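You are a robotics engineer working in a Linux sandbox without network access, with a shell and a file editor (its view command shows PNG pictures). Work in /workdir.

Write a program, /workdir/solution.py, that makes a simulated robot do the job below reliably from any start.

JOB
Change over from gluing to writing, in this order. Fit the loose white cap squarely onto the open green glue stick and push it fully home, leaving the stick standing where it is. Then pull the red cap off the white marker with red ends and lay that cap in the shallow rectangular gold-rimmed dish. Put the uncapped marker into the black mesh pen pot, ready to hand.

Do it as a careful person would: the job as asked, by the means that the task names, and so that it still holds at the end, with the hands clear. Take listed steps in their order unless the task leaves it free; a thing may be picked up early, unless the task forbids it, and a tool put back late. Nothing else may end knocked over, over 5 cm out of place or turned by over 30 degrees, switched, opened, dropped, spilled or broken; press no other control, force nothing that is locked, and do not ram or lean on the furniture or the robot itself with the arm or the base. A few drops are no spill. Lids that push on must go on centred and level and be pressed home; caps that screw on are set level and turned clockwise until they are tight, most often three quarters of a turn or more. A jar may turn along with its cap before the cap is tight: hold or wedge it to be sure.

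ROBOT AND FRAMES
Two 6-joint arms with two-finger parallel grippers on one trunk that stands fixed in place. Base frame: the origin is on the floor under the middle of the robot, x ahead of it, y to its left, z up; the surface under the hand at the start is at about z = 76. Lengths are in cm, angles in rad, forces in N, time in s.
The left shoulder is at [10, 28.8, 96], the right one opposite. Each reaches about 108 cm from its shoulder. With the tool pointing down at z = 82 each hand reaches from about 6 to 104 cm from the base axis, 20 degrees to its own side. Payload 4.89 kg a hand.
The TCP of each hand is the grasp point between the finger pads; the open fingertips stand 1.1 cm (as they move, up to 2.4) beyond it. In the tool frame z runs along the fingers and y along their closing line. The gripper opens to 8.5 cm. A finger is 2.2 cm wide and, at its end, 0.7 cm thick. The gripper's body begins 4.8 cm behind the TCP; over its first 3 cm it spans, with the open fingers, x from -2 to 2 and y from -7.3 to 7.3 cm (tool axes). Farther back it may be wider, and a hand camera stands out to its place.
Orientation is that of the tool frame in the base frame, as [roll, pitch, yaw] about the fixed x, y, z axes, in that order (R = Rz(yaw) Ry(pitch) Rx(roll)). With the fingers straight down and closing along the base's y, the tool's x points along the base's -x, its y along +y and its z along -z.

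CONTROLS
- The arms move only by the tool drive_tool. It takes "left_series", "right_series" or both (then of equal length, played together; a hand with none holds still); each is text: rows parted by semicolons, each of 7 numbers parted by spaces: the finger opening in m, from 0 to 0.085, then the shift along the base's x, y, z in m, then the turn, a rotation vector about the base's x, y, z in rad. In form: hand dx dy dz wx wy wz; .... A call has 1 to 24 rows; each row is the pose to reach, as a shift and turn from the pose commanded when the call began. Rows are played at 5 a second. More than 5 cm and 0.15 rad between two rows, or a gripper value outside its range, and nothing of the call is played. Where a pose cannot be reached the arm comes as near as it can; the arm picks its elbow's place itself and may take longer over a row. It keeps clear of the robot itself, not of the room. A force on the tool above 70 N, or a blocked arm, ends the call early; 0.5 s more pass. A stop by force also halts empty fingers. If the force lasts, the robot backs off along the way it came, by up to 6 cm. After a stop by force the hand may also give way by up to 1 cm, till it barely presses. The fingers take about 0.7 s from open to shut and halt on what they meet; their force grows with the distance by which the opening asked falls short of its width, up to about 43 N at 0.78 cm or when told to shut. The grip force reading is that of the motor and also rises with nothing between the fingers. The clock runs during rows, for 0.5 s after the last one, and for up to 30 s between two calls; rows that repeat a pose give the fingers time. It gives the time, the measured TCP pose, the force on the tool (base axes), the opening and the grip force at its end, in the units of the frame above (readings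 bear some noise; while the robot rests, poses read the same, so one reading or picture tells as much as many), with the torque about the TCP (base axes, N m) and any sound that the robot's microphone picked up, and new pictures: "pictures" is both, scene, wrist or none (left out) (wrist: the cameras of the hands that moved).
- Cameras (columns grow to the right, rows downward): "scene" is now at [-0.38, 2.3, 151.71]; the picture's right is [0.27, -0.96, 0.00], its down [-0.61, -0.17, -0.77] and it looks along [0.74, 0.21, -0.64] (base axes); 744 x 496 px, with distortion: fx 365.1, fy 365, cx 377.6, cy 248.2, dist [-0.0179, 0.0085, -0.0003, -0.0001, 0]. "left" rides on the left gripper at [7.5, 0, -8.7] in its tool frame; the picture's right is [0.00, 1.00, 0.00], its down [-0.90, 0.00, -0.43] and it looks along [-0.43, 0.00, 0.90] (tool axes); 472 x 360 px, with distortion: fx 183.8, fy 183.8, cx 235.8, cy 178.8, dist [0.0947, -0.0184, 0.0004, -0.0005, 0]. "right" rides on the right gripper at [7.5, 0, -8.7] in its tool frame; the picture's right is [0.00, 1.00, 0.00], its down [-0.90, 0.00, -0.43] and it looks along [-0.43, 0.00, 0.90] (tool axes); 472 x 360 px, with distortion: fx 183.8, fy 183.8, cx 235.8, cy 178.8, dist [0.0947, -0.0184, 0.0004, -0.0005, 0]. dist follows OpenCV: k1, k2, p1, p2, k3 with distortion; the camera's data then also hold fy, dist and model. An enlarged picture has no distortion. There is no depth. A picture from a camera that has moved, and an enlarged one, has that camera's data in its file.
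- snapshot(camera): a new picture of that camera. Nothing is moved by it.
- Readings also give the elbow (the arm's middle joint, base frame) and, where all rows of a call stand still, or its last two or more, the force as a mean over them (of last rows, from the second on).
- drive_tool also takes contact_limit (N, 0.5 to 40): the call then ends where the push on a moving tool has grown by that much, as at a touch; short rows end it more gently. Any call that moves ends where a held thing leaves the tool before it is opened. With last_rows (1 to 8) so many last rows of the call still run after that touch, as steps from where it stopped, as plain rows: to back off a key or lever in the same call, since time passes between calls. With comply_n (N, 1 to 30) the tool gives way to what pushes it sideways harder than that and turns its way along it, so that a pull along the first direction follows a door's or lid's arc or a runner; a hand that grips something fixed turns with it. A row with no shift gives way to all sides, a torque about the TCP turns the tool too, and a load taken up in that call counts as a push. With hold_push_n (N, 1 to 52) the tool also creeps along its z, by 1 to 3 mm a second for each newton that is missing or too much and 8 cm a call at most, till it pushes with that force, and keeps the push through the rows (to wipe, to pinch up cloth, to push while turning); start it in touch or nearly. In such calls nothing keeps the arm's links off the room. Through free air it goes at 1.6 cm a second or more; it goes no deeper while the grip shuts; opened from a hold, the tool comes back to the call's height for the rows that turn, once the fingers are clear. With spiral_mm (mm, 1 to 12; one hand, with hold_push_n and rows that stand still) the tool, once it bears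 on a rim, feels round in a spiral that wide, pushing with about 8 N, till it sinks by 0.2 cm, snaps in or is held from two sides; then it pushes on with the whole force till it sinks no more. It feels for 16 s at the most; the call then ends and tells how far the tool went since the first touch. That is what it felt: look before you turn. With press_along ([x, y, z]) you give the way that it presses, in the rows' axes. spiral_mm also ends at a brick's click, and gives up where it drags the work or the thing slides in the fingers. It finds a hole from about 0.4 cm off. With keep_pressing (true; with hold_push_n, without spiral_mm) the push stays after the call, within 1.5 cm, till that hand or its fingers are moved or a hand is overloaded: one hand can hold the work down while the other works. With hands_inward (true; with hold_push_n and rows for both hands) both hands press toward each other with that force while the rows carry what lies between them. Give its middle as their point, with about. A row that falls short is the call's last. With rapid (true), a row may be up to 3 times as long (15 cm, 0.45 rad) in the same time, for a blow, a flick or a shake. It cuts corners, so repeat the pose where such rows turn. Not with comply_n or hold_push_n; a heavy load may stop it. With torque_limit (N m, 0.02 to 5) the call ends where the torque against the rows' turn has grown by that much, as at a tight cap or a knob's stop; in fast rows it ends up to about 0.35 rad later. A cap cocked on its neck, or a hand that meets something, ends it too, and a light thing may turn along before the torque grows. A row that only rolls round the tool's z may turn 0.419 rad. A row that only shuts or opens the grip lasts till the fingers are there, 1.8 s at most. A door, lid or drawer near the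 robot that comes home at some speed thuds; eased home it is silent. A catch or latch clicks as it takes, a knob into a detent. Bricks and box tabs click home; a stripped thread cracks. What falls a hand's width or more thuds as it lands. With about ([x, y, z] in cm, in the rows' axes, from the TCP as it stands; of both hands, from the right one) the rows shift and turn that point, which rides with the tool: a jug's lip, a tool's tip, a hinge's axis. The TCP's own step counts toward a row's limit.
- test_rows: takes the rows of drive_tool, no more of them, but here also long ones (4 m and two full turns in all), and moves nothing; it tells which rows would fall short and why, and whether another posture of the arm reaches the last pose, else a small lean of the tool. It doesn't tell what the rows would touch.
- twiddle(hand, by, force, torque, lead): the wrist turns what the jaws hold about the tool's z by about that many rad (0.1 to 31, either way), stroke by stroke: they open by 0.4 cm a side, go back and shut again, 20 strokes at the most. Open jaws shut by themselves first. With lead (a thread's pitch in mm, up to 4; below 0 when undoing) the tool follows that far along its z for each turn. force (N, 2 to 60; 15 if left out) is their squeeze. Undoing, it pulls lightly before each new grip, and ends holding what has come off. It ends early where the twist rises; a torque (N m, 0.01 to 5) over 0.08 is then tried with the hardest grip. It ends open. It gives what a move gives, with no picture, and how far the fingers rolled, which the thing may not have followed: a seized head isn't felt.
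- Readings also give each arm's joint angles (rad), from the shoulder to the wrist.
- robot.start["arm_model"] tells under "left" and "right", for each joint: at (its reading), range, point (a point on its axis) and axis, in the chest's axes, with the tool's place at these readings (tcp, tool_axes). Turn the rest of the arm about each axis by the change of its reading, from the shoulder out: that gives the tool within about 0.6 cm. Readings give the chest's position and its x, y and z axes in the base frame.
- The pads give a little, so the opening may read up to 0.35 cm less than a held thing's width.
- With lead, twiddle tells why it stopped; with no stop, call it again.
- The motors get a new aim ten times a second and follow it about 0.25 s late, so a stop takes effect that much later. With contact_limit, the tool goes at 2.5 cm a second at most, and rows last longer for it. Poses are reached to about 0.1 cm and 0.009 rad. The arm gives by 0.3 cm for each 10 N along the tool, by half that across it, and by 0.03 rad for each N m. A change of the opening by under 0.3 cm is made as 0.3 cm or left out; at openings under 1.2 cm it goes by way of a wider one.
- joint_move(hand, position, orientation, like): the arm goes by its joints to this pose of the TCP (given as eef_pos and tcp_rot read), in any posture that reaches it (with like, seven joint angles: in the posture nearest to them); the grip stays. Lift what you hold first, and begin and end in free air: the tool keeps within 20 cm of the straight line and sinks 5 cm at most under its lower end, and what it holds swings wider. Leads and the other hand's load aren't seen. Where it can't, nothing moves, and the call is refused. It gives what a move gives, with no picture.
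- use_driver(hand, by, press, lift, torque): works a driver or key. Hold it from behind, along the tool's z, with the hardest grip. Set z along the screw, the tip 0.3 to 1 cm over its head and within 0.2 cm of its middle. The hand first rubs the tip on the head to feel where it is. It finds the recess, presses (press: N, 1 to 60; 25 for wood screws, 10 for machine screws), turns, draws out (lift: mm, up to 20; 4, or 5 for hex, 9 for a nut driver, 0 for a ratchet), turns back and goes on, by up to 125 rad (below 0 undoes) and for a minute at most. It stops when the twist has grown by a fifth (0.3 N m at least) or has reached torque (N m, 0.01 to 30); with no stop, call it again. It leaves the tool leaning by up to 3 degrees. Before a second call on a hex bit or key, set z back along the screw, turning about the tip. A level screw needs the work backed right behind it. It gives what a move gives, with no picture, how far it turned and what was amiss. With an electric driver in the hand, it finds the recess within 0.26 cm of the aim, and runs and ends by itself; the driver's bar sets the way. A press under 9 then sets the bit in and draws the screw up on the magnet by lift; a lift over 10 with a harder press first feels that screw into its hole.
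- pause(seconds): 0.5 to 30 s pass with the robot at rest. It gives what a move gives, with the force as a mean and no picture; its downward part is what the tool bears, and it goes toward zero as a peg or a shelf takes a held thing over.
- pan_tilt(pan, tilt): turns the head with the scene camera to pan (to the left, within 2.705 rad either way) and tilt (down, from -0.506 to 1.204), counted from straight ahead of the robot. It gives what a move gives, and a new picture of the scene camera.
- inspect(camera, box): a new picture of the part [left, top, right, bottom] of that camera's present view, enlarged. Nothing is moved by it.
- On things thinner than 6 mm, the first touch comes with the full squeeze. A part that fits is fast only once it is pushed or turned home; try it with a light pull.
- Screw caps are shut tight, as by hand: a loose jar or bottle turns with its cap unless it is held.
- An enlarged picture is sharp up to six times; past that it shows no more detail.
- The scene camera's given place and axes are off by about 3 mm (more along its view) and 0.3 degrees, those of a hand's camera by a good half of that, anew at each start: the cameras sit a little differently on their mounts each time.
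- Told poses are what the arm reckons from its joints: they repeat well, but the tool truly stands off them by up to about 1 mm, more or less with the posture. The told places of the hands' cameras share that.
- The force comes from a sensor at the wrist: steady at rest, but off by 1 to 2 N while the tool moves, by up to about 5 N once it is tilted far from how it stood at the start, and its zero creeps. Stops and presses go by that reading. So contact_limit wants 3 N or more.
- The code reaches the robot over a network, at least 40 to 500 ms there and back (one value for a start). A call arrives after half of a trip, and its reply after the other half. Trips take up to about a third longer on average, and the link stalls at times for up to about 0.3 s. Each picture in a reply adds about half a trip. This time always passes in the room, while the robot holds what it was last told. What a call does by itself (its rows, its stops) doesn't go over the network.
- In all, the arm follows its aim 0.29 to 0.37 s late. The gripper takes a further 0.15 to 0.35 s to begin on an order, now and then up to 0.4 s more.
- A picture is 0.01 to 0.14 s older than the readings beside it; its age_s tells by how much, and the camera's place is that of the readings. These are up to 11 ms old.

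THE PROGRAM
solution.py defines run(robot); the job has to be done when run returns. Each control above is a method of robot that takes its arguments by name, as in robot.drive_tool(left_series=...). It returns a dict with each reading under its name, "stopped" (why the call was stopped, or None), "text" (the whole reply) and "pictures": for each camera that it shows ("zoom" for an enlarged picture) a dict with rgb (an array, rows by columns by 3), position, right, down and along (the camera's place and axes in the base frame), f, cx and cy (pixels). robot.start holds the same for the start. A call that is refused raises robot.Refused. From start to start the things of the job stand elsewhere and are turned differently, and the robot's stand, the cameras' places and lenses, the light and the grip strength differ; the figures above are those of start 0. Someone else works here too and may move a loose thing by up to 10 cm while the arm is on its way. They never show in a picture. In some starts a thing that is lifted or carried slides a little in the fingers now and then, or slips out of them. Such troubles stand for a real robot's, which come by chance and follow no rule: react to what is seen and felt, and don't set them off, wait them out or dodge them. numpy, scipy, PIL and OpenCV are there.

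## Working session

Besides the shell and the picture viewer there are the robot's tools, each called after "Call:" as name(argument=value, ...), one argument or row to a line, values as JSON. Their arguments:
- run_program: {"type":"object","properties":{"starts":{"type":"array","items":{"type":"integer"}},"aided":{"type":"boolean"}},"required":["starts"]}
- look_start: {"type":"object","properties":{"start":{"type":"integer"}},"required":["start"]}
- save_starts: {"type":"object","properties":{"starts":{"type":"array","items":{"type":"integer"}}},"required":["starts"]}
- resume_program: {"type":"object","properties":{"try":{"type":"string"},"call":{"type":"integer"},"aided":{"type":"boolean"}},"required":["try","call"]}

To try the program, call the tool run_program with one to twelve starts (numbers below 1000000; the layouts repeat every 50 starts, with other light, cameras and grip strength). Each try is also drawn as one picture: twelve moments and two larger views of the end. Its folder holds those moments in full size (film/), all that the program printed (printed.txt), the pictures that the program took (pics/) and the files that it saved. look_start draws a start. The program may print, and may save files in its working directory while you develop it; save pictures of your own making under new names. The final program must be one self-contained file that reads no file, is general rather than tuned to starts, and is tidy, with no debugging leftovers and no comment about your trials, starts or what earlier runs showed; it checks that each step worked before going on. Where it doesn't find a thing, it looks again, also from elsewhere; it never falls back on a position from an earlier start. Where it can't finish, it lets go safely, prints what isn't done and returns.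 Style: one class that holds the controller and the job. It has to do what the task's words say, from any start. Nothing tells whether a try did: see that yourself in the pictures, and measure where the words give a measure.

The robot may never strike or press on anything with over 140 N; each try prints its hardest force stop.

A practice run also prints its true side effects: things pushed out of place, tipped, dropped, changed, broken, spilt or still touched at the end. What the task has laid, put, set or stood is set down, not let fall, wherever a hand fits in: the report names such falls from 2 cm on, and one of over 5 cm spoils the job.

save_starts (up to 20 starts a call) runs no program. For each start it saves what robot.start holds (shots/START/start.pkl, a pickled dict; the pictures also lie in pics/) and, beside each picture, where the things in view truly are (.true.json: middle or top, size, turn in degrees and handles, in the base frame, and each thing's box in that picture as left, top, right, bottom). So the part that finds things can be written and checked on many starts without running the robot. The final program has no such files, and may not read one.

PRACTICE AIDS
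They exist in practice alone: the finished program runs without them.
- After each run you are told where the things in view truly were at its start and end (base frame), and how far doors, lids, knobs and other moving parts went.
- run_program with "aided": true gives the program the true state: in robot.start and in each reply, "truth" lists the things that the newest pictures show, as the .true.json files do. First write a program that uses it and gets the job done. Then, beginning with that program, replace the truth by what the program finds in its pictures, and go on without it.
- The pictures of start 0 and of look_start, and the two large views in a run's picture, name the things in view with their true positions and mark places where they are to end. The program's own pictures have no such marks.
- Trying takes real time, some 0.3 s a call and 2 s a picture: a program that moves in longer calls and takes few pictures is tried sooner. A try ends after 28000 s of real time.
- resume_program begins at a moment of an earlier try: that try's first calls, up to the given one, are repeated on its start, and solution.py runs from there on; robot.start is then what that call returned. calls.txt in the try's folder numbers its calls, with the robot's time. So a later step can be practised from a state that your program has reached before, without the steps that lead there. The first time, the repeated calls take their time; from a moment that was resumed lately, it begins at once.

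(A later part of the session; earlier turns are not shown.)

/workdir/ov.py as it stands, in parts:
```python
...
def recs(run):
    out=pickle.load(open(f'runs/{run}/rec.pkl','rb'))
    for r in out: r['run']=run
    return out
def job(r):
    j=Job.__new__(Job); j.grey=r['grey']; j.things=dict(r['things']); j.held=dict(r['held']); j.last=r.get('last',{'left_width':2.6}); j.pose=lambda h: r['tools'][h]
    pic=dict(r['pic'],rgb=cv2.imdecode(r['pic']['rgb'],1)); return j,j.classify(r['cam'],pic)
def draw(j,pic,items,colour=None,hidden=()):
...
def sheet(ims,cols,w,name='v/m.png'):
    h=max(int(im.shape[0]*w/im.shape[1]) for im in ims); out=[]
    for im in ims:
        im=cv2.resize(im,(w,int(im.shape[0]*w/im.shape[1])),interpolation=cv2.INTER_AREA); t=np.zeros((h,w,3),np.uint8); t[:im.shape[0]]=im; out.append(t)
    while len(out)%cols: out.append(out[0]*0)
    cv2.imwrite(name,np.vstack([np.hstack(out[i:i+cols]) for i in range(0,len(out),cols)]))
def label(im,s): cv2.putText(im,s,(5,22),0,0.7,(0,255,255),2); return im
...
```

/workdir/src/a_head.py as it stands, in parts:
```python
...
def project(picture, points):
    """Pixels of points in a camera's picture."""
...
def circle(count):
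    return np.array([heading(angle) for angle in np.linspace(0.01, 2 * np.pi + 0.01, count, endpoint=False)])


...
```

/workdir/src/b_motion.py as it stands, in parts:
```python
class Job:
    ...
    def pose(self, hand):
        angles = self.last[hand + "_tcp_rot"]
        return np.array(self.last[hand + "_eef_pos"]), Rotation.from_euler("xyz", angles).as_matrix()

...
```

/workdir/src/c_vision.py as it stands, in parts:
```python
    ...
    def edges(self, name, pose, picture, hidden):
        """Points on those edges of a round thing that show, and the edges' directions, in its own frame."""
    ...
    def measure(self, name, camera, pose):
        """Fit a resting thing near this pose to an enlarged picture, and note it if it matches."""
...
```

Call:
run_program(
  starts=[2,4,5,6,7,8,9,10],
  aided=true,
)

```text
start 2: the program ran to its end; ended at 441 s after 228 calls; force stops 0; side effects: red marker is still touched; picture: runs/038_start2/film.png
truly, at the start (base frame, cm): glue stick middle [60.5, 27.7, 80.1], turned 177.0 degrees; red marker middle [65.1, 14.1, 76.8], turned 0.0 degrees; gold-rimmed dish middle [120.8, 5.7, 77.1], turned -90.0 degrees; pen pot middle [72.3, -37.8, 80.9], turned 153.0 degrees; glue stick cap middle [67.0, 32.0, 77.3], turned -90.0 degrees; red marker cap middle [65.2, 19.4, 76.8], turned 0.0 degrees
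truly, at the end (base frame, cm): glue stick middle [60.6, 27.7, 80.1], turned 177.0 degrees; red marker middle [49.2, -39.3, 137.0], turned 116.0 degrees; gold-rimmed dish middle [120.8, 5.7, 77.1], turned -90.0 degrees; pen pot middle [70.1, -37.4, 80.9], turned 158.0 degrees
truly, parts that move: swing-out ruler turns from 0 (shut) to 90 (open) degrees: 0 at the start, 0 to 0 on the way, 0 at the end; trimmer rail turns from 0 (shut) to 100 (open) degrees: -0 at the start, -0 to -0 on the way, -0 at the end; width stop slides from 0 (shut) to 90 (open) mm: 0 at the start, 0 to 0 on the way, 0 at the end
Trouble: the fingers did not get the marker
Trouble: the marker slipped out of the fingers
Trouble: the marker slipped out of the fingers
Trouble: the marker met something on the way into the pot
Trouble: the marker met something on the way into the pot
Trouble: the marker met something on the way into the pot
Trouble: the marker met something on the way into the pot
Trouble: the marker met something on the way into the pot
Trouble: there is no room for a hand
Trouble: there is no room for a hand
Trouble: there is no room for a hand
Trouble: there is no room for a hand
Trouble: there is no room for a hand
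Not done: put the uncapped marker into the pen pot; clear the hands

start 4: the program ran to its end; ended at 225 s after 108 calls; force stops 0; side effects: none; picture: runs/038_start4/film.png
truly, at the start (base frame, cm): glue stick middle [64.0, 25.2, 80.1], turned 47.0 degrees; red marker middle [65.1, 14.1, 76.8], turned 0.0 degrees; gold-rimmed dish middle [120.8, 5.7, 77.1], turned -90.0 degrees; pen pot middle [71.5, -35.4, 80.9], turned 127.0 degrees; glue stick cap middle [67.0, 32.0, 77.3], turned -90.0 degrees; red marker cap middle [65.2, 19.4, 76.8], turned 0.0 degrees
truly, at the end (base frame, cm): glue stick middle [64.0, 25.2, 80.1], turned 48.0 degrees; red marker middle [70.0, -34.8, 82.2], turned -5.0 degrees; gold-rimmed dish middle [120.8, 5.7, 77.1], turned -90.0 degrees; pen pot middle [71.5, -35.4, 80.9], turned 127.0 degrees
truly, parts that move: swing-out ruler turns from 0 (shut) to 90 (open) degrees: 0 at the start, 0 to 0 on the way, 0 at the end; trimmer rail turns from 0 (shut) to 100 (open) degrees: -0 at the start, -0 to -0 on the way, -0 at the end; width stop slides from 0 (shut) to 90 (open) mm: 0 at the start, 0 to 0 on the way, 0 at the end
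Done.

start 5: the program ran to its end; ended at 226 s after 110 calls; force stops 0; side effects: none; picture: runs/038_start5/film.png
truly, at the start (base frame, cm): glue stick middle [45.3, 34.3, 80.1], turned -155.0 degrees; red marker middle [60.1, 14.1, 76.8], turned 0.0 degrees; gold-rimmed dish middle [118.9, 4.0, 77.1], turned 91.0 degrees; pen pot middle [56.5, -22.0, 80.9], turned -151.0 degrees; glue stick cap middle [62.0, 32.0, 77.3], turned -90.0 degrees
truly, at the end (base frame, cm): glue stick middle [45.4, 34.3, 80.1], turned -156.0 degrees; red marker middle [57.8, -21.3, 82.1], turned -123.0 degrees; gold-rimmed dish middle [118.9, 4.0, 77.1], turned 91.0 degrees; pen pot middle [56.5, -22.0, 80.9], turned -151.0 degrees; glue stick cap middle [45.4, 34.3, 84.0], turned -92.0 degrees
truly, parts that move: swing-out ruler turns from 0 (shut) to 90 (open) degrees: 0 at the start, 0 to 0 on the way, 0 at the end; trimmer rail turns from 0 (shut) to 100 (open) degrees: -0 at the start, -0 to -0 on the way, -0 at the end; tape runner cover turns from 0 (shut) to 105 (open) degrees: -0 at the start, -0 to -0 on the way, -0 at the end; width stop slides from 0 (shut) to 90 (open) mm: 0 at the start, 0 to 0 on the way, 0 at the end; blue ink pad lid turns from 0 (shut) to 150 (open) degrees: -0 at the start, -0 to -0 on the way, -0 at the end
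Done.

start 6: the program ran to its end; ended at 389 s after 190 calls; force stops 0; side effects: glitter star was pushed out of place; picture: runs/038_start6/film.png
truly, at the start (base frame, cm): glue stick middle [74.8, -9.4, 80.1], turned -61.0 degrees; red marker middle [70.1, 4.1, 76.8], turned 0.0 degrees; gold-rimmed dish middle [125.8, -4.3, 77.1], turned -90.0 degrees; pen pot middle [60.3, -16.4, 80.9], turned -142.0 degrees; glue stick cap middle [72.0, 22.0, 77.3], turned -90.0 degrees; red marker cap middle [70.2, 9.4, 76.8], turned 0.0 degrees
truly, at the end (base frame, cm): glue stick middle [74.9, -9.4, 80.1], turned -62.0 degrees; red marker middle [62.0, 0.2, 76.7], turned -179.0 degrees; gold-rimmed dish middle [125.8, -4.3, 77.1], turned -90.0 degrees; pen pot middle [60.3, -16.4, 80.9], turned -142.0 degrees
truly, parts that move: swing-out ruler turns from 0 (shut) to 90 (open) degrees: 0 at the start, 0 to 0 on the way, -0 at the end; trimmer rail turns from 0 (shut) to 100 (open) degrees: -0 at the start, -0 to -0 on the way, -0 at the end
Trouble: the red cap is not in the dish
Trouble: the red cap is not to be seen at the dish
Trouble: the red cap is not to be seen at the dish
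Trouble: the red cap is not to be seen at the dish
Trouble: the red cap is not to be seen at the dish
Not done: lay the marker's red cap in the dish; put the uncapped marker into the pen pot

start 7: the program ran to its end; ended at 528 s after 197 calls; force stops 0; side effects: glue stick tipped; glue stick was pushed out of place; picture: runs/038_start7/film.png
truly, at the start (base frame, cm): glue stick middle [71.2, 23.8, 80.1], turned -31.0 degrees; red marker middle [65.1, 14.1, 76.8], turned 0.0 degrees; gold-rimmed dish middle [120.8, 5.7, 77.1], turned -90.0 degrees; pen pot middle [87.8, -14.5, 80.9], turned 107.0 degrees; glue stick cap middle [67.0, 32.0, 77.3], turned -90.0 degrees; red marker cap middle [65.2, 19.4, 76.8], turned 0.0 degrees
truly, at the end (base frame, cm): glue stick middle [71.9, 28.5, 77.3], turned 8.0 degrees; red marker middle [62.0, 0.4, 76.7], turned -180.0 degrees; gold-rimmed dish middle [120.8, 5.7, 77.1], turned -90.0 degrees; pen pot middle [87.8, -14.5, 80.9], turned 107.0 degrees
truly, parts that move: swing-out ruler turns from 0 (shut) to 90 (open) degrees: 0 at the start, 0 to 0 on the way, 0 at the end; trimmer rail turns from 0 (shut) to 100 (open) degrees: -0 at the start, -0 to -0 on the way, -0 at the end; tape runner cover turns from 0 (shut) to 105 (open) degrees: -0 at the start, -0 to -0 on the way, -0 at the end; width stop slides from 0 (shut) to 90 (open) mm: 0 at the start, 0 to 0 on the way, 0 at the end
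Trouble: the marker slipped out of the fingers
Trouble: stopped in row 15 (left hand): the arm was blocked (forearm on something outside); the commanded pose is now the measured one
Trouble: stopped in row 17 (left hand): the arm was blocked (forearm on something outside); the commanded pose is now the measured one
Trouble: the red cap is not in the dish
Trouble: the red cap is not in the dish
Not done: lay the marker's red cap in the dish; put the uncapped marker into the pen pot

start 8: the program ran to its end; ended at 254 s after 140 calls; force stops 0; side effects: none; picture: runs/038_start8/film.png
truly, at the start (base frame, cm): glue stick middle [61.7, 17.7, 80.1], turned 31.0 degrees; red marker middle [65.1, 4.1, 76.8], turned 0.0 degrees; gold-rimmed dish middle [125.5, -5.4, 77.1], turned -90.0 degrees; pen pot middle [76.7, -25.5, 80.9], turned 156.0 degrees; red marker cap middle [65.2, 9.4, 76.8], turned 0.0 degrees; glue stick cap middle [67.0, 22.0, 77.3], turned -90.0 degrees
truly, at the end (base frame, cm): glue stick middle [61.8, 17.7, 80.1], turned 31.0 degrees; red marker middle [54.3, -2.8, 76.7], turned 3.0 degrees; gold-rimmed dish middle [125.5, -5.4, 77.1], turned -90.0 degrees; pen pot middle [76.7, -25.5, 80.9], turned 156.0 degrees
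truly, parts that move: swing-out ruler turns from 0 (shut) to 90 (open) degrees: 0 at the start, 0 to 0 on the way, 0 at the end; trimmer rail turns from 0 (shut) to 100 (open) degrees: -0 at the start, -0 to -0 on the way, -0 at the end; tape runner cover turns from 0 (shut) to 105 (open) degrees: -0 at the start, -0 to -0 on the way, -0 at the end; width stop slides from 0 (shut) to 90 (open) mm: 0 at the start, 0 to 0 on the way, 0 at the end; blue ink pad lid turns from 0 (shut) to 150 (open) degrees: -0 at the start, -0 to -0 on the way, -0 at the end
Trouble: the pot is no longer where it was
Trouble: the pot is no longer where it was
Trouble: the pot is no longer where it was
Trouble: the pot is no longer where it was
Trouble: the pot is no longer where it was
Not done: put the uncapped marker into the pen pot

start 9: the program ran to its end; ended at 91 s after 46 calls; force stops 0; side effects: glue stick/cap is still touched; picture: runs/038_start9/film.png
truly, at the start (base frame, cm): glue stick middle [71.9, 29.7, 80.1], turned 17.0 degrees; red marker middle [65.1, 14.1, 76.8], turned 0.0 degrees; gold-rimmed dish middle [120.8, 5.7, 77.1], turned -90.0 degrees; pen pot middle [71.1, -42.7, 80.9], turned 115.0 degrees; glue stick cap middle [67.0, 32.0, 77.3], turned -90.0 degrees; red marker cap middle [65.2, 19.4, 76.8], turned 0.0 degrees
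truly, at the end (base frame, cm): glue stick middle [71.9, 29.7, 80.1], turned 17.0 degrees; red marker middle [65.1, 14.1, 76.8], turned 0.0 degrees; gold-rimmed dish middle [120.8, 5.7, 77.1], turned -90.0 degrees; pen pot middle [71.1, -42.7, 80.9], turned 115.0 degrees; glue stick cap middle [47.2, 33.4, 145.3], turned -85.0 degrees
truly, parts that move: swing-out ruler turns from 0 (shut) to 90 (open) degrees: 0 at the start, 0 to 0 on the way, 0 at the end; trimmer rail turns from 0 (shut) to 100 (open) degrees: -0 at the start, -0 to -0 on the way, -0 at the end
Trouble: the lid has slid in the fingers
Trouble: there is no room for a hand
Trouble: there is no room for a hand
Trouble: there is no room for a hand
Trouble: there is no room for a hand
Trouble: there is no room for a hand
Trouble: there is no room for a hand
Trouble: there is no room for a hand
Trouble: there is no room for a hand
Trouble: there is no room for a hand
Not done: push the white cap home on the glue stick; lay the marker's red cap in the dish; put the uncapped marker into the pen pot; clear the hands

start 10: the program ran to its end; ended at 291 s after 119 calls; force stops 0; side effects: none; picture: runs/038_start10/film.png
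truly, at the start (base frame, cm): glue stick middle [60.8, 14.4, 80.1], turned -145.0 degrees; red marker middle [70.1, 9.1, 76.8], turned 0.0 degrees; gold-rimmed dish middle [125.8, 0.7, 77.1], turned -90.0 degrees; pen pot middle [84.3, -32.5, 80.9], turned 147.0 degrees; glue stick cap middle [72.0, 27.0, 77.3], turned -90.0 degrees; red marker cap middle [70.2, 14.4, 76.8], turned 0.0 degrees
truly, at the end (base frame, cm): glue stick middle [60.9, 14.4, 80.1], turned -145.0 degrees; red marker middle [84.5, -32.4, 81.5], turned 3.0 degrees; gold-rimmed dish middle [125.8, 0.7, 77.1], turned -90.0 degrees; pen pot middle [84.3, -32.5, 80.9], turned 147.0 degrees
truly, parts that move: swing-out ruler turns from 0 (shut) to 90 (open) degrees: 0 at the start, 0 to 0 on the way, 0 at the end; trimmer rail turns from 0 (shut) to 100 (open) degrees: -0 at the start, -0 to -0 on the way, -0 at the end; blue ink pad lid turns from 0 (shut) to 150 (open) degrees: -0 at the start, -0 to -0 on the way, -0 at the end; width stop slides from 0 (shut) to 90 (open) mm: 0 at the start, 0 to 0 on the way, 0 at the end
Done.
```

```bash
cd /workdir; ./sm.sh 038
```

```text
== runs/038_start10
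23 touch 0.10; 'left', 0.6, 0.35; gap 1.28; lane 11/1.8; 84 stripped nib (-1.1 1.8 81.05) cap (1.9 2.6 78.10) 117 -146.0 mk 101; cap q 0.79; 95 pushed nib (1.8 2.9 78.34) cap (3.4 3.0 77.60) 99 -109.0 mk 101; cap q 0.80; 101 inset 3.15; 108 pot floor -0.37; in pot 0.0267; 119 cpu 37
== runs/038_start2
13 measure stick left q 0.00 s 0 z [0. 0. 1.] REJECT [0.11 0.16 0.05] tilt 0; 15 measure stick left q 0.00 s 0 z [0. 0. 1.] REJECT [20.21 5.06 0.05] tilt 0; 16 measure stick left q 0.00 s 0 z [0. 0. 1.] REJECT [16.21 5.06 0.05] tilt 0; 17 measure stick left q 0.00 s 0 z [0. 0. 1.] REJECT [15.41 1.86 0.05] tilt 0; 18 measure stick left q 0.00 s 0 z [0. 0. 1.] REJECT [-1.39 -5.34 0.05] tilt 0; 30 touch 0.11; 'right', 1.8, 0.35; 69 hold right marker moved 0.48 q 0.55 s 114 [-1.29 0. 2.83] ang 26.1 err [ 0.96 1.11 -1.3 ] tilt 89; 72 TROUBLE the fingers did not get the marker; 78 stopped in row 8 (left hand): the held thing left the tool; the commanded pose is now the  heard: th; 78 TROUBLE the marker slipped out of the fingers; 'left', 1.8, 0.35; 113 stopped in row 15 (right hand): the held thing left the tool; the commanded pose is now th heard: th; 113 TROUBLE the marker slipped out of the fingers; 'right', 1.8, 0.35; 150 hold right marker moved 0.00 q 0.37 s 102 [-0.03 -0. 0.61] ang 20.0 err [0.02 0.01 0.1 ] tilt 90; gap 1.28; lane 14/3.3; 168 stripped nib (-1.3 1.4 80.95) cap (2.9 3.5 77.50) 90 117.0 mk 104; cap q 0.79; 176 inset 3.02; 178 hold right bare marker moved 4.11 q 0.69 s 116 [-0.01 0. 0.76] ang -0.7 err [-2.11 0.02 -0.12] tilt 171; 181 hold right bare marker moved 0.00 q 0.67 s 161 [-0.01 0. 0.76] ang -0.7 err [-2.18 -0.07 -0.19] tilt 167; 184 pot floor 8.76; 184 TROUBLE the marker met something on the way into the pot; 188 hold right bare marker moved 0.00 q 0.65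 s 159 [-0.01 0. 0.76] ang -0.7 err [-2.33 -0.02 -0.29] tilt 165; 191 pot floor 6.22; 191 TROUBLE the marker met something on the way into the pot; 195 hold right bare marker moved 0.00 q 0.62 s 152 [-0.01 0. 0.76] ang -0.7 err [-2.22 0. -0.11] tilt 166; 198 hold right bare marker moved 0.00 q 0.63 s 153 [-0.01 0. 0.76] ang -0.7 err [-2.27 -0.05 -0.16] tilt 166; 201 pot floor 6.32; 201 TROUBLE the marker met something on the way into the pot; 205 hold right bare marker moved 0.00 q 0.59 s 154 [-0.01 0. 0.76] ang -0.7 err [-2.41 -0.02 -0.24] tilt 164; 208 hold right bare marker moved 0.00 q 0.63 s 153 [-0.01 0. 0.76] ang -0.7 err [-2.39 -0.02 -0.2 ] tilt 165; 211 pot floor 6.23; 211 TROUBLE the marker met something on the way into the pot; 215 hold right bare marker moved 0.00 q 0.60 s 151 [-0.01 0. 0.76] ang -0.7 err [-2.7 -0.02 -0.23] tilt 160; 218 pot floor 6.19; 218 TROUBLE the marker met something on the way into the pot; 220 TROUBLE there is no room for a hand; 222 TROUBLE there is no room for a hand; 224 TROUBLE there is no room for a hand; 226 TROUBLE there is no room for a hand; 228 TROUBLE there is no room for a hand; 228 cpu 71
== runs/038_start4
22 touch 0.06; 'left', 1.8, 0.35; gap 1.14; 77 hold left bare marker moved 0.33 q 0.50 s 124 [ 0.64 -0. -0.52] ang 16.3 err [-0.68 0.21 0.68] tilt 90; lane 17/3.5; 79 slope 4.877704567744797 17.15780044313541; 80 slope 16.842874657466037 17.157800780996865; 82 stripped nib (-1.4 1.6 81.08) cap (2.8 2.7 77.40) 90 -108.0 mk 99; 84 hold left bare marker moved 0.69 q 0.67 s 164 [-0.22 -0. 0.74] ang 23.3 err [ 0.17 -0.01 -0.13] tilt 99; cap q 0.69; 90 inset 2.78; 93 hold left bare marker moved 0.00 q 0.59 s 158 [-0.22 -0. 0.74] ang 23.3 err [ 0.04 0.09 -0.31] tilt 172; 97 pot floor -0.58; in pot 0.0272; 108 cpu 31
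== runs/038_start5
23 touch 0.11; 35 measure dish scene q 0.80 s inf z [0. 0. 1.] [ 1.25 -0.1 0. ] tilt 0; 'right', 1.8, 0.35; gap 1.14; lane 15/3.5; 83 stripped nib (-1.3 1.4 81.04) cap None mk 105; cap q 0.81; 91 inset 3.00; 93 hold right bare marker moved 0.96 q 0.70 s 165 [0.12 0. 0.54] ang 13.9 err [0.05 0.06 0.11] tilt 166; 100 pot floor -0.17; in pot 0.0250; 110 cpu 33
== runs/038_start6
21 touch 0.04; 34 measure dish scene q 0.50 s inf z [0. 0. 1.] [-13.27 11.16 0. ] tilt 0; 44 measure dish left q 0.55 s inf z [0. 0. 1.] [-12.28 11.06 0. ] tilt 0; 'left', 1.8, 0.35; 54 hold right marker moved 0.41 q 0.69 s 208 [-6.55 0. 1.88] ang 95.5 err [ 0.04 -0.08 0.37] tilt 89; 57 hold right marker moved 0.49 q 0.75 s 227 [-6.53 0. 1.82] ang 90.5 err [-0. -0.01 -0.08] tilt 95; gap 1.23; 77 measure dish left q 0.84 s inf z [0. 0. 1.] [-18.41 9.99 0. ] tilt 0; lane 15/3.5; 80 stripped nib (-17.0 -9.9 81.01) cap (-11.6 -8.9 78.30) 91 -105.0 mk 105; cap q 0.85; 88 measure dish left q 0.64 s inf z [0. 0. 1.] [-18.06 6.79 0. ] tilt 0; 89 hold left bare marker moved 0.39 q 0.60 s 118 [-0.01 0. 0.77] ang 17.6 err [ 0.04 -0.13 -0.35] tilt 106; 90 slope 17.20425157283758 17.37077491554614; 91 pushed nib (-12.3 -8.5 78.31) cap (-11.6 -8.7 78.40) 107 -139.0 mk 105; 91 slope 17.37075136111601 17.4186490378767; cap q 0.76; 97 measure dish left q 0.77 s inf z [0. 0. 1.] [-22.97 7.21 0. ] tilt 0; 98 hold left bare marker moved 0.39 q 0.69 s 163 [-0.04 0. 0.8 ] ang 19.8 err [ 0.06 -0.22 -0.16] tilt 105; 100 pushed nib (-11.4 -8.0 78.20) cap (-10.4 -8.2 78.20) 134 173.0 mk 105; cap q 0.86; 110 measure dish left q 0.84 s inf z [0. 0. 1.] [-26.97 6.07 0. ] tilt 0; 113 pushed nib (-9.7 -7.9 78.50) cap (-9.2 -8.5 77.80) 118 -166.0 mk 105; cap q 0.84; 120 measure dish left q 0.80 s inf z [0. 0. 1.]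 [-30.3 6.03 0. ] tilt 0; 123 pushed nib (-10.1 -7.6 77.97) cap (-9.1 -8.5 77.60) 108 -134.0 mk 105; cap q 0.78; 130 measure dish left q 0.79 s inf z [0. 0. 1.] [-33.03 5.27 0. ] tilt 0; 130 inset -12.32; 130 TROUBLE the red cap is not in the dish; 143 TROUBLE the red cap is not to be seen at the dish; 156 TROUBLE the red cap is not to be seen at the dish; 169 TROUBLE the red cap is not to be seen at the dish; 182 TROUBLE the red cap is not to be seen at the dish; 184 slope 11.30993247402021 27.80180604645037; 190 cpu 59
== runs/038_start7
22 touch 0.04; 'left', 1.8, 0.35; 54 stopped in row 8 (right hand): the held thing left the tool; the commanded pose is now the heard: th; 54 TROUBLE the marker slipped out of the fingers; 'left', 1.8, 0.35; gap 1.35; lane 15/3.5; 113 stripped nib (-1.3 1.6 80.95) cap (-5.9 1.9 78.50) 90 158.0 mk 105; 115 hold left bare marker moved 0.43 q 0.58 s 131 [-0.11 -0. 0.78] ang 18.0 err [ 0.12 0.03 -0.31] tilt 105; lane 15/3.5; 120 stripped nib (-1.3 1.5 81.09) cap (-5.9 1.9 78.50) 90 158.0 mk 103; 122 hold left bare marker moved 0.43 q 0.67 s 174 [-0.02 -0. 0.69] ang 20.0 err [ 0.08 0.03 -0.07] tilt 103; cap q 0.65; 130 stopped in row 15 (left hand): the arm was blocked (forearm on something outside); the com; 130 TROUBLE stopped in row 15 (left hand): the arm was blocked (forearm on something outside);; 134 hold left bare marker moved 0.72 q 0.50 s 124 [ 0.74 -0. -0.51] ang 13.3 err [-0.72 0.17 0.37] tilt 90; lane 19/3.5; 136 slope 7.467400990925973 19.13280570650085; 137 slope 18.95368218604189 19.13280603110882; 139 stripped nib (-1.3 1.7 81.10) cap (-6.0 2.0 78.50) 90 159.0 mk 102; 141 hold left bare marker moved 0.74 q 0.66 s 169 [ 0.02 -0. 0.61] ang 19.8 err [ 0.05 -0.02 0. ] tilt 102; cap q 0.58; 148 hold left bare marker moved 0.36 q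 0.56 s 123 [-0.2 -0. 0.97] ang 18.7 err [ 0.22 -0.06 -0.48] tilt 102; 149 stopped in row 17 (left hand): the arm was blocked (forearm on something outside); the com; 149 TROUBLE stopped in row 17 (left hand): the arm was blocked (forearm on something outside);; 153 hold left bare marker moved 0.00 q 0.56 s 153 [-0.2 -0. 0.97] ang 18.7 err [ 0.31 -0.06 -0.16] tilt 91; cap q 0.69; 160 hold left bare marker moved 0.79 q 0.62 s 140 [-0.06 -0. 0.84] ang 14.0 err [ 0.09 -0. -0.4 ] tilt 108; 161 slope 19.838234726709203 19.843849077140998; 162 pushed nib (-6.0 1.8 78.37) cap (-5.3 1.5 78.50) 90 163.0 mk 108; 162 slope 19.75216471071502 19.84889560253131; cap q 0.83; 170 hold left bare marker moved 0.82 q 0.71 s 172 [ 0.28 -0. 0.55] ang 8.4 err [ 0.05 -0.04 0.05] tilt 115; 171 slope 24.967741856280448 25.373469607239777; 172 pushed nib (-5.3 1.3 78.10) cap (-5.0 1.5 78.50) 90 166.0 mk 117; 172 slope 25.372557735187595 25.443406023248407; cap q 0.90; 179 inset -3.70; 179 TROUBLE the red cap is not in the dish; 183 hold left bare marker moved 0.44 q 0.73 s 188 [ 0.16 -0. 0.81] ang 6.4 err [ 0.31 -0.06 -0.12] tilt 92; cap q 0.91; 189 inset -3.64; 189 TROUBLE the red cap is not in the dish; 191 slope 11.309932474020194 37.89131453087943; 197 cpu 75
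== runs/038_start8
22 touch 0.10; 'right', 0.6, 0.45; gap 1.28; 75 hold right bare marker moved 4.87 q 0.46 s 68 [-0.59 0. 3.81] ang 4.9 err [ 1.1 -0.05 -3.9 ] tilt 90; cap q 0.76; 81 inset 1.88; 83 hold right bare marker moved 1.82 q 0.74 s 184 [0.88 0. 1.3 ] ang -7.5 err [-2.22 -1.15 0.36] tilt 164; 86 hold right bare marker moved 4.44 q 0.59 s 108 [0.68 0. 2.57] ang -29.6 err [-4.21 -2.45 -0.75] tilt 153; 87 measure pot right q 0.20 s 71 z [0. 0. 1.] REJECT [ 0.27 -0.09 0. ] tilt 0; 89 measure pot right q 0.19 s 69 z [0. 0. 1.] REJECT [ 0.26 -0.15 0. ] tilt 0; 90 measure pot right q 0.00 s 0 z [0. 0. 1.] REJECT [-18.34 -23.94 0. ] tilt 0; 91 measure pot right q 0.00 s 0 z [0. 0. 1.] REJECT [-26.18 -3.95 0. ] tilt 0; 92 measure pot right q 0.00 s 0 z [0. 0. 1.] REJECT [-14.68 -27.44 0. ] tilt 0; 92 TROUBLE the pot is no longer where it was; 96 hold right bare marker moved 3.18 q 0.69 s 278 [1.26 0. 0.9 ] ang -12.8 err [-2.39 -1.34 -0.55] tilt 135; 97 measure pot right q 0.19 s 14 z [0. 0. 1.] REJECT [ 0.12 -0.13 0. ] tilt 0; 99 measure pot right q 0.34 s -1 z [0. 0. 1.] REJECT [-27.33 -14.3 0. ] tilt 0; 100 measure pot right q 0.30 s -1 z [0. 0. 1.] REJECT [-27.35 -14.1 0. ] tilt 0; 101 measure pot right q 0.00 s 0 z [0. 0. 1.] REJECT [ -7.68 -19.95 0. ] tilt 0; 102 measure pot right q 0.00 s 0 z [0. 0. 1.] REJECT [-11.68 -23.94 0. ] tilt 0; 102 TROUBLE the pot is no longer where it was; 106 hold right bare marker moved 3.09 q 0.82 s 195 [ 2.3 0. -0.48] ang -29.3 err [-3.04 -1.72 2.25] tilt 153; 107 measure pot right q 0.06 s 75 z [0. 0. 1.] REJECT [ 0.16 -0.13 0. ] tilt 0; 109 measure pot right q 0.00 s 0 z [0. 0. 1.] REJECT [-17.01 -22.61 0. ] tilt 0; 110 measure pot right q -0.53 s -3 z [0. 0. 1.] REJECT [ 27.04 -23.92 0. ] tilt 0; 111 measure pot right q 0.00 s 0 z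 [0. 0. 1.] REJECT [-12.35 -23.94 0. ] tilt 0; 112 measure pot right q 0.00 s 0 z [0. 0. 1.] REJECT [-26.68 -3.95 0. ] tilt 0; 112 TROUBLE the pot is no longer where it was; 116 hold right bare marker moved 0.00 q 0.71 s 239 [ 2.3 0. -0.48] ang -29.3 err [-3.54 -1.87 1.17] tilt 137; 117 measure pot right q 0.08 s 17 z [0. 0. 1.] REJECT [ 0.14 -0.11 0. ] tilt 0; 119 measure pot right q 0.58 s 2 z [0. 0. 1.] REJECT [-26.58 -13.85 0. ] tilt 0; 120 measure pot right q 0.27 s -0 z [0. 0. 1.] REJECT [-26.86 -12.5 0. ] tilt 0; 121 measure pot right q 0.00 s 0 z [0. 0. 1.] REJECT [ -9.01 -17.28 0. ] tilt 0; 122 measure pot right q 0.00 s 0 z [0. 0. 1.] REJECT [ -9.01 -23.94 0. ] tilt 0; 122 TROUBLE the pot is no longer where it was; 126 hold right bare marker moved 0.00 q 0.76 s 234 [ 2.3 0. -0.48] ang -29.3 err [-3.51 -2. 1.12] tilt 136; 127 measure pot right q 0.09 s 18 z [0. 0. 1.] REJECT [ 0.15 -0.14 0. ] tilt 0; 129 measure pot right q 0.45 s -0 z [0. 0. 1.] REJECT [-26.28 -13.24 0. ] tilt 0; 130 measure pot right q 0.37 s -0 z [0. 0. 1.] REJECT [-26.3 -12.92 0. ] tilt 0; 131 measure pot right q 0.00 s 0 z [0. 0. 1.] REJECT [ -9.01 -15.95 0. ] tilt 0; 132 measure pot right q 0.00 s 0 z [0. 0. 1.] REJECT [ -9.01 -22.61 0. ] tilt 0; 132 TROUBLE the pot is no longer where it was; 140 cpu 49
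== runs/038_start9
20 hold left lid moved 0.55 q 0.86 s 56 [0.84 0. 1.26] ang -180.0 err [-0.75 0.75 1.6 ] tilt 1; 22 hold left lid moved 0.48 q 0.83 s 53 [ 1.54 0. -0.03] ang -180.0 err [-1.22 1.19 2.82] tilt 1; 24 hold left lid moved 0.40 q 0.78 s 48 [ 2.14 0. -1.05] ang -180.0 err [-1.63 1.56 3.86] tilt 1; 26 hold left lid moved 0.32 q 0.79 s 48 [ 2.45 0. -1.68] ang -180.0 err [-1.88 1.86 4.53] tilt 1; 28 hold left lid moved 0.58 q 0.71 s 48 [ 3.13 -0. -2.87] ang -180.0 err [-2.36 2.26 5.72] tilt 1; 28 TROUBLE the lid has slid in the fingers; 30 TROUBLE there is no room for a hand; 32 TROUBLE there is no room for a hand; 34 TROUBLE there is no room for a hand; 36 TROUBLE there is no room for a hand; 38 TROUBLE there is no room for a hand; 40 TROUBLE there is no room for a hand; 42 TROUBLE there is no room for a hand; 44 TROUBLE there is no room for a hand; 46 TROUBLE there is no room for a hand; 46 cpu 16
```

```bash
cd /workdir && python3 - <<'E'
from ov import *
ims=[]
for run,ns in (('038_start9',[20]),('038_start2',[69,178]),('038_start4',[77]),('038_start8',[75,83,106]),('038_start7',[134])):
    for r in recs(run):
        if r['n'] in ns and r['tag']=='hold':
            j,pic=job(r); im=draw(j,pic,r['items'],'red' if 'mark' in r['name'] else 'pale')
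            for u in project(pic,j.edges(r['name'],r['before'],pic,())[0]@r['before'][1].T+r['before'][0]): cv2.circle(im,(int(u[0]),int(u[1])),1,(255,128,0),-1)
            ims.append(label(im,'%s %d'%(run,r['n'])))
sheet(ims,2,900)
E
```

```text
(no output)
```

View /workdir/v/m.png

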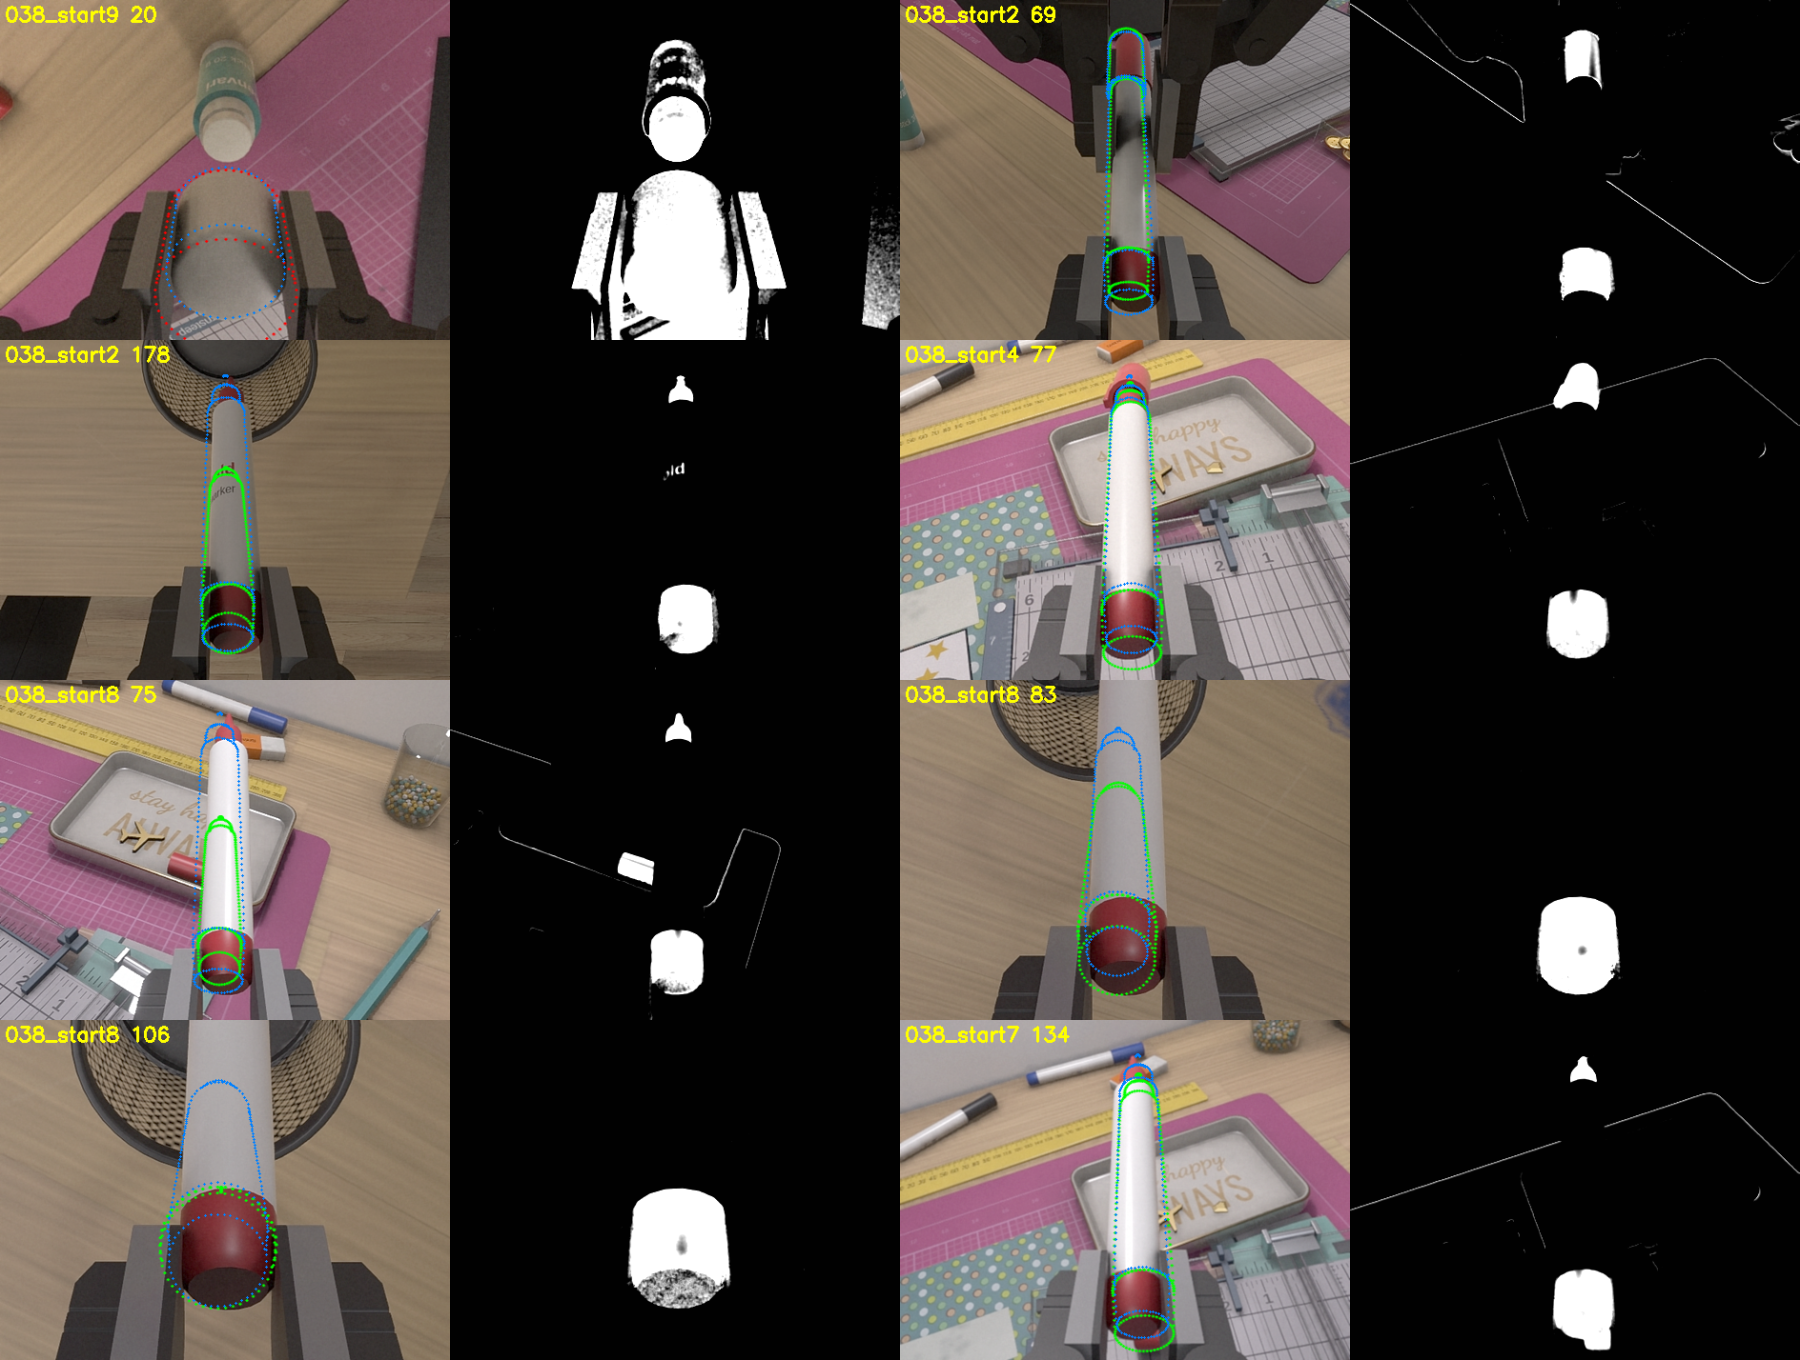

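```bash
cd /workdir && grep -E "gap|hover|over nib|nose|heard" runs/038_start{7,8}/log.txt | grep -v "as much\|snap" | cut -c6-150 | head -20; python3 - <<'E'
from ov import *
ims=[]
for run in ['037_start0','037_start1','037_start3']+['038_start%d'%i for i in (2,4,5,6,7,8,10)]:
    R=recs(run); g=[r for r in R if r['tag']=='gap'][0]; n=[r for r in R if r['tag']=='nose'][0]
    T=n['T']; c,m=T.get('red marker cap'),T.get('red marker')
    j,pic=job(n); name,pose=n['items'][0]
    d=(np.array(c['centre'])-m['centre'])@pose[1] if c else None
    print(run,'told %.2f'%g['told'],'cap rel',d,c and c['tilt']-m['tilt'])
    ims.append(label(draw(j,pic,[]),'%s %.2f'%(run,g['told'])))
for r in recs('038_start6'):
    if r['n'] in (34,44) and r['tag']=='measure':
        j,pic=job(r); j.look=lambda *a: pic; j.measure('dish',r['cam'],r['pose']); ims.append(draw(j,pic,[('dish',j.fitted[0])]))
sheet(ims,4,420)
E
```

```text
038_start7/log.txt: 54  134     stopped in row 8 (right hand): the held thing left the tool; the commanded pose is now the heard: thud
038_start7/log.txt:100  262      heard: pop
038_start7/log.txt:102  264 gap after told 1.28 true 1.35 w 1.83 1.41
038_start7/log.txt:106  275 hover 94
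038_start7/log.txt:109  281 nose 1.00
038_start7/log.txt:111  292 over nib (3.5 2.8 80.48) cap (-5.9 1.9 78.50) 90 158.0 mk 105 
038_start7/log.txt:116  301 nose 0.08
038_start7/log.txt:118  311 over nib (3.5 3.1 80.50) cap (-5.9 1.9 78.50) 90 158.0 mk 103 
038_start7/log.txt:123  321 nose -0.51
038_start7/log.txt:132  349 hover 94
038_start7/log.txt:135  352 nose 0.59
038_start7/log.txt:137  362 over nib (3.5 3.0 80.55) cap (-5.9 1.9 78.50) 90 158.0 mk 102 
038_start7/log.txt:142  372 nose -0.59
038_start7/log.txt:151  398 hover 94
038_start7/log.txt:154  400 nose -1.00
038_start7/log.txt:181  484 hover 98
038_start7/log.txt:184  486 nose -0.73
038_start8/log.txt: 66  139      heard: pop
038_start8/log.txt: 69  141 gap after told 1.28 true 1.28 w 1.84 1.4
038_start8/log.txt: 73  151 hover 92
037_start0 told 1.15 cap rel [-0.55  0.01  6.34] 17
037_start1 told 1.21 cap rel [-0.67  0.05  6.49] 17
037_start3 told 1.30 cap rel [-0.6  -0.1   6.49] 18
038_start2 told 1.25 cap rel [-0.57 -0.1   6.58] 20
038_start4 told 1.22 cap rel [-0.15  0.04  6.54] 18
038_start5 told 1.23 cap rel [-0.58  0.    6.41] 16
038_start6 told 1.24 cap rel [-0.66  0.07  6.52] 20
038_start7 told 1.28 cap rel [-0.67  0.05  6.64] 23
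038_start8 told 1.28 cap rel [-9.74 -1.94 15.22] 0
038_start10 told 1.24 cap rel [-0.61  0.06  6.48] 18
```

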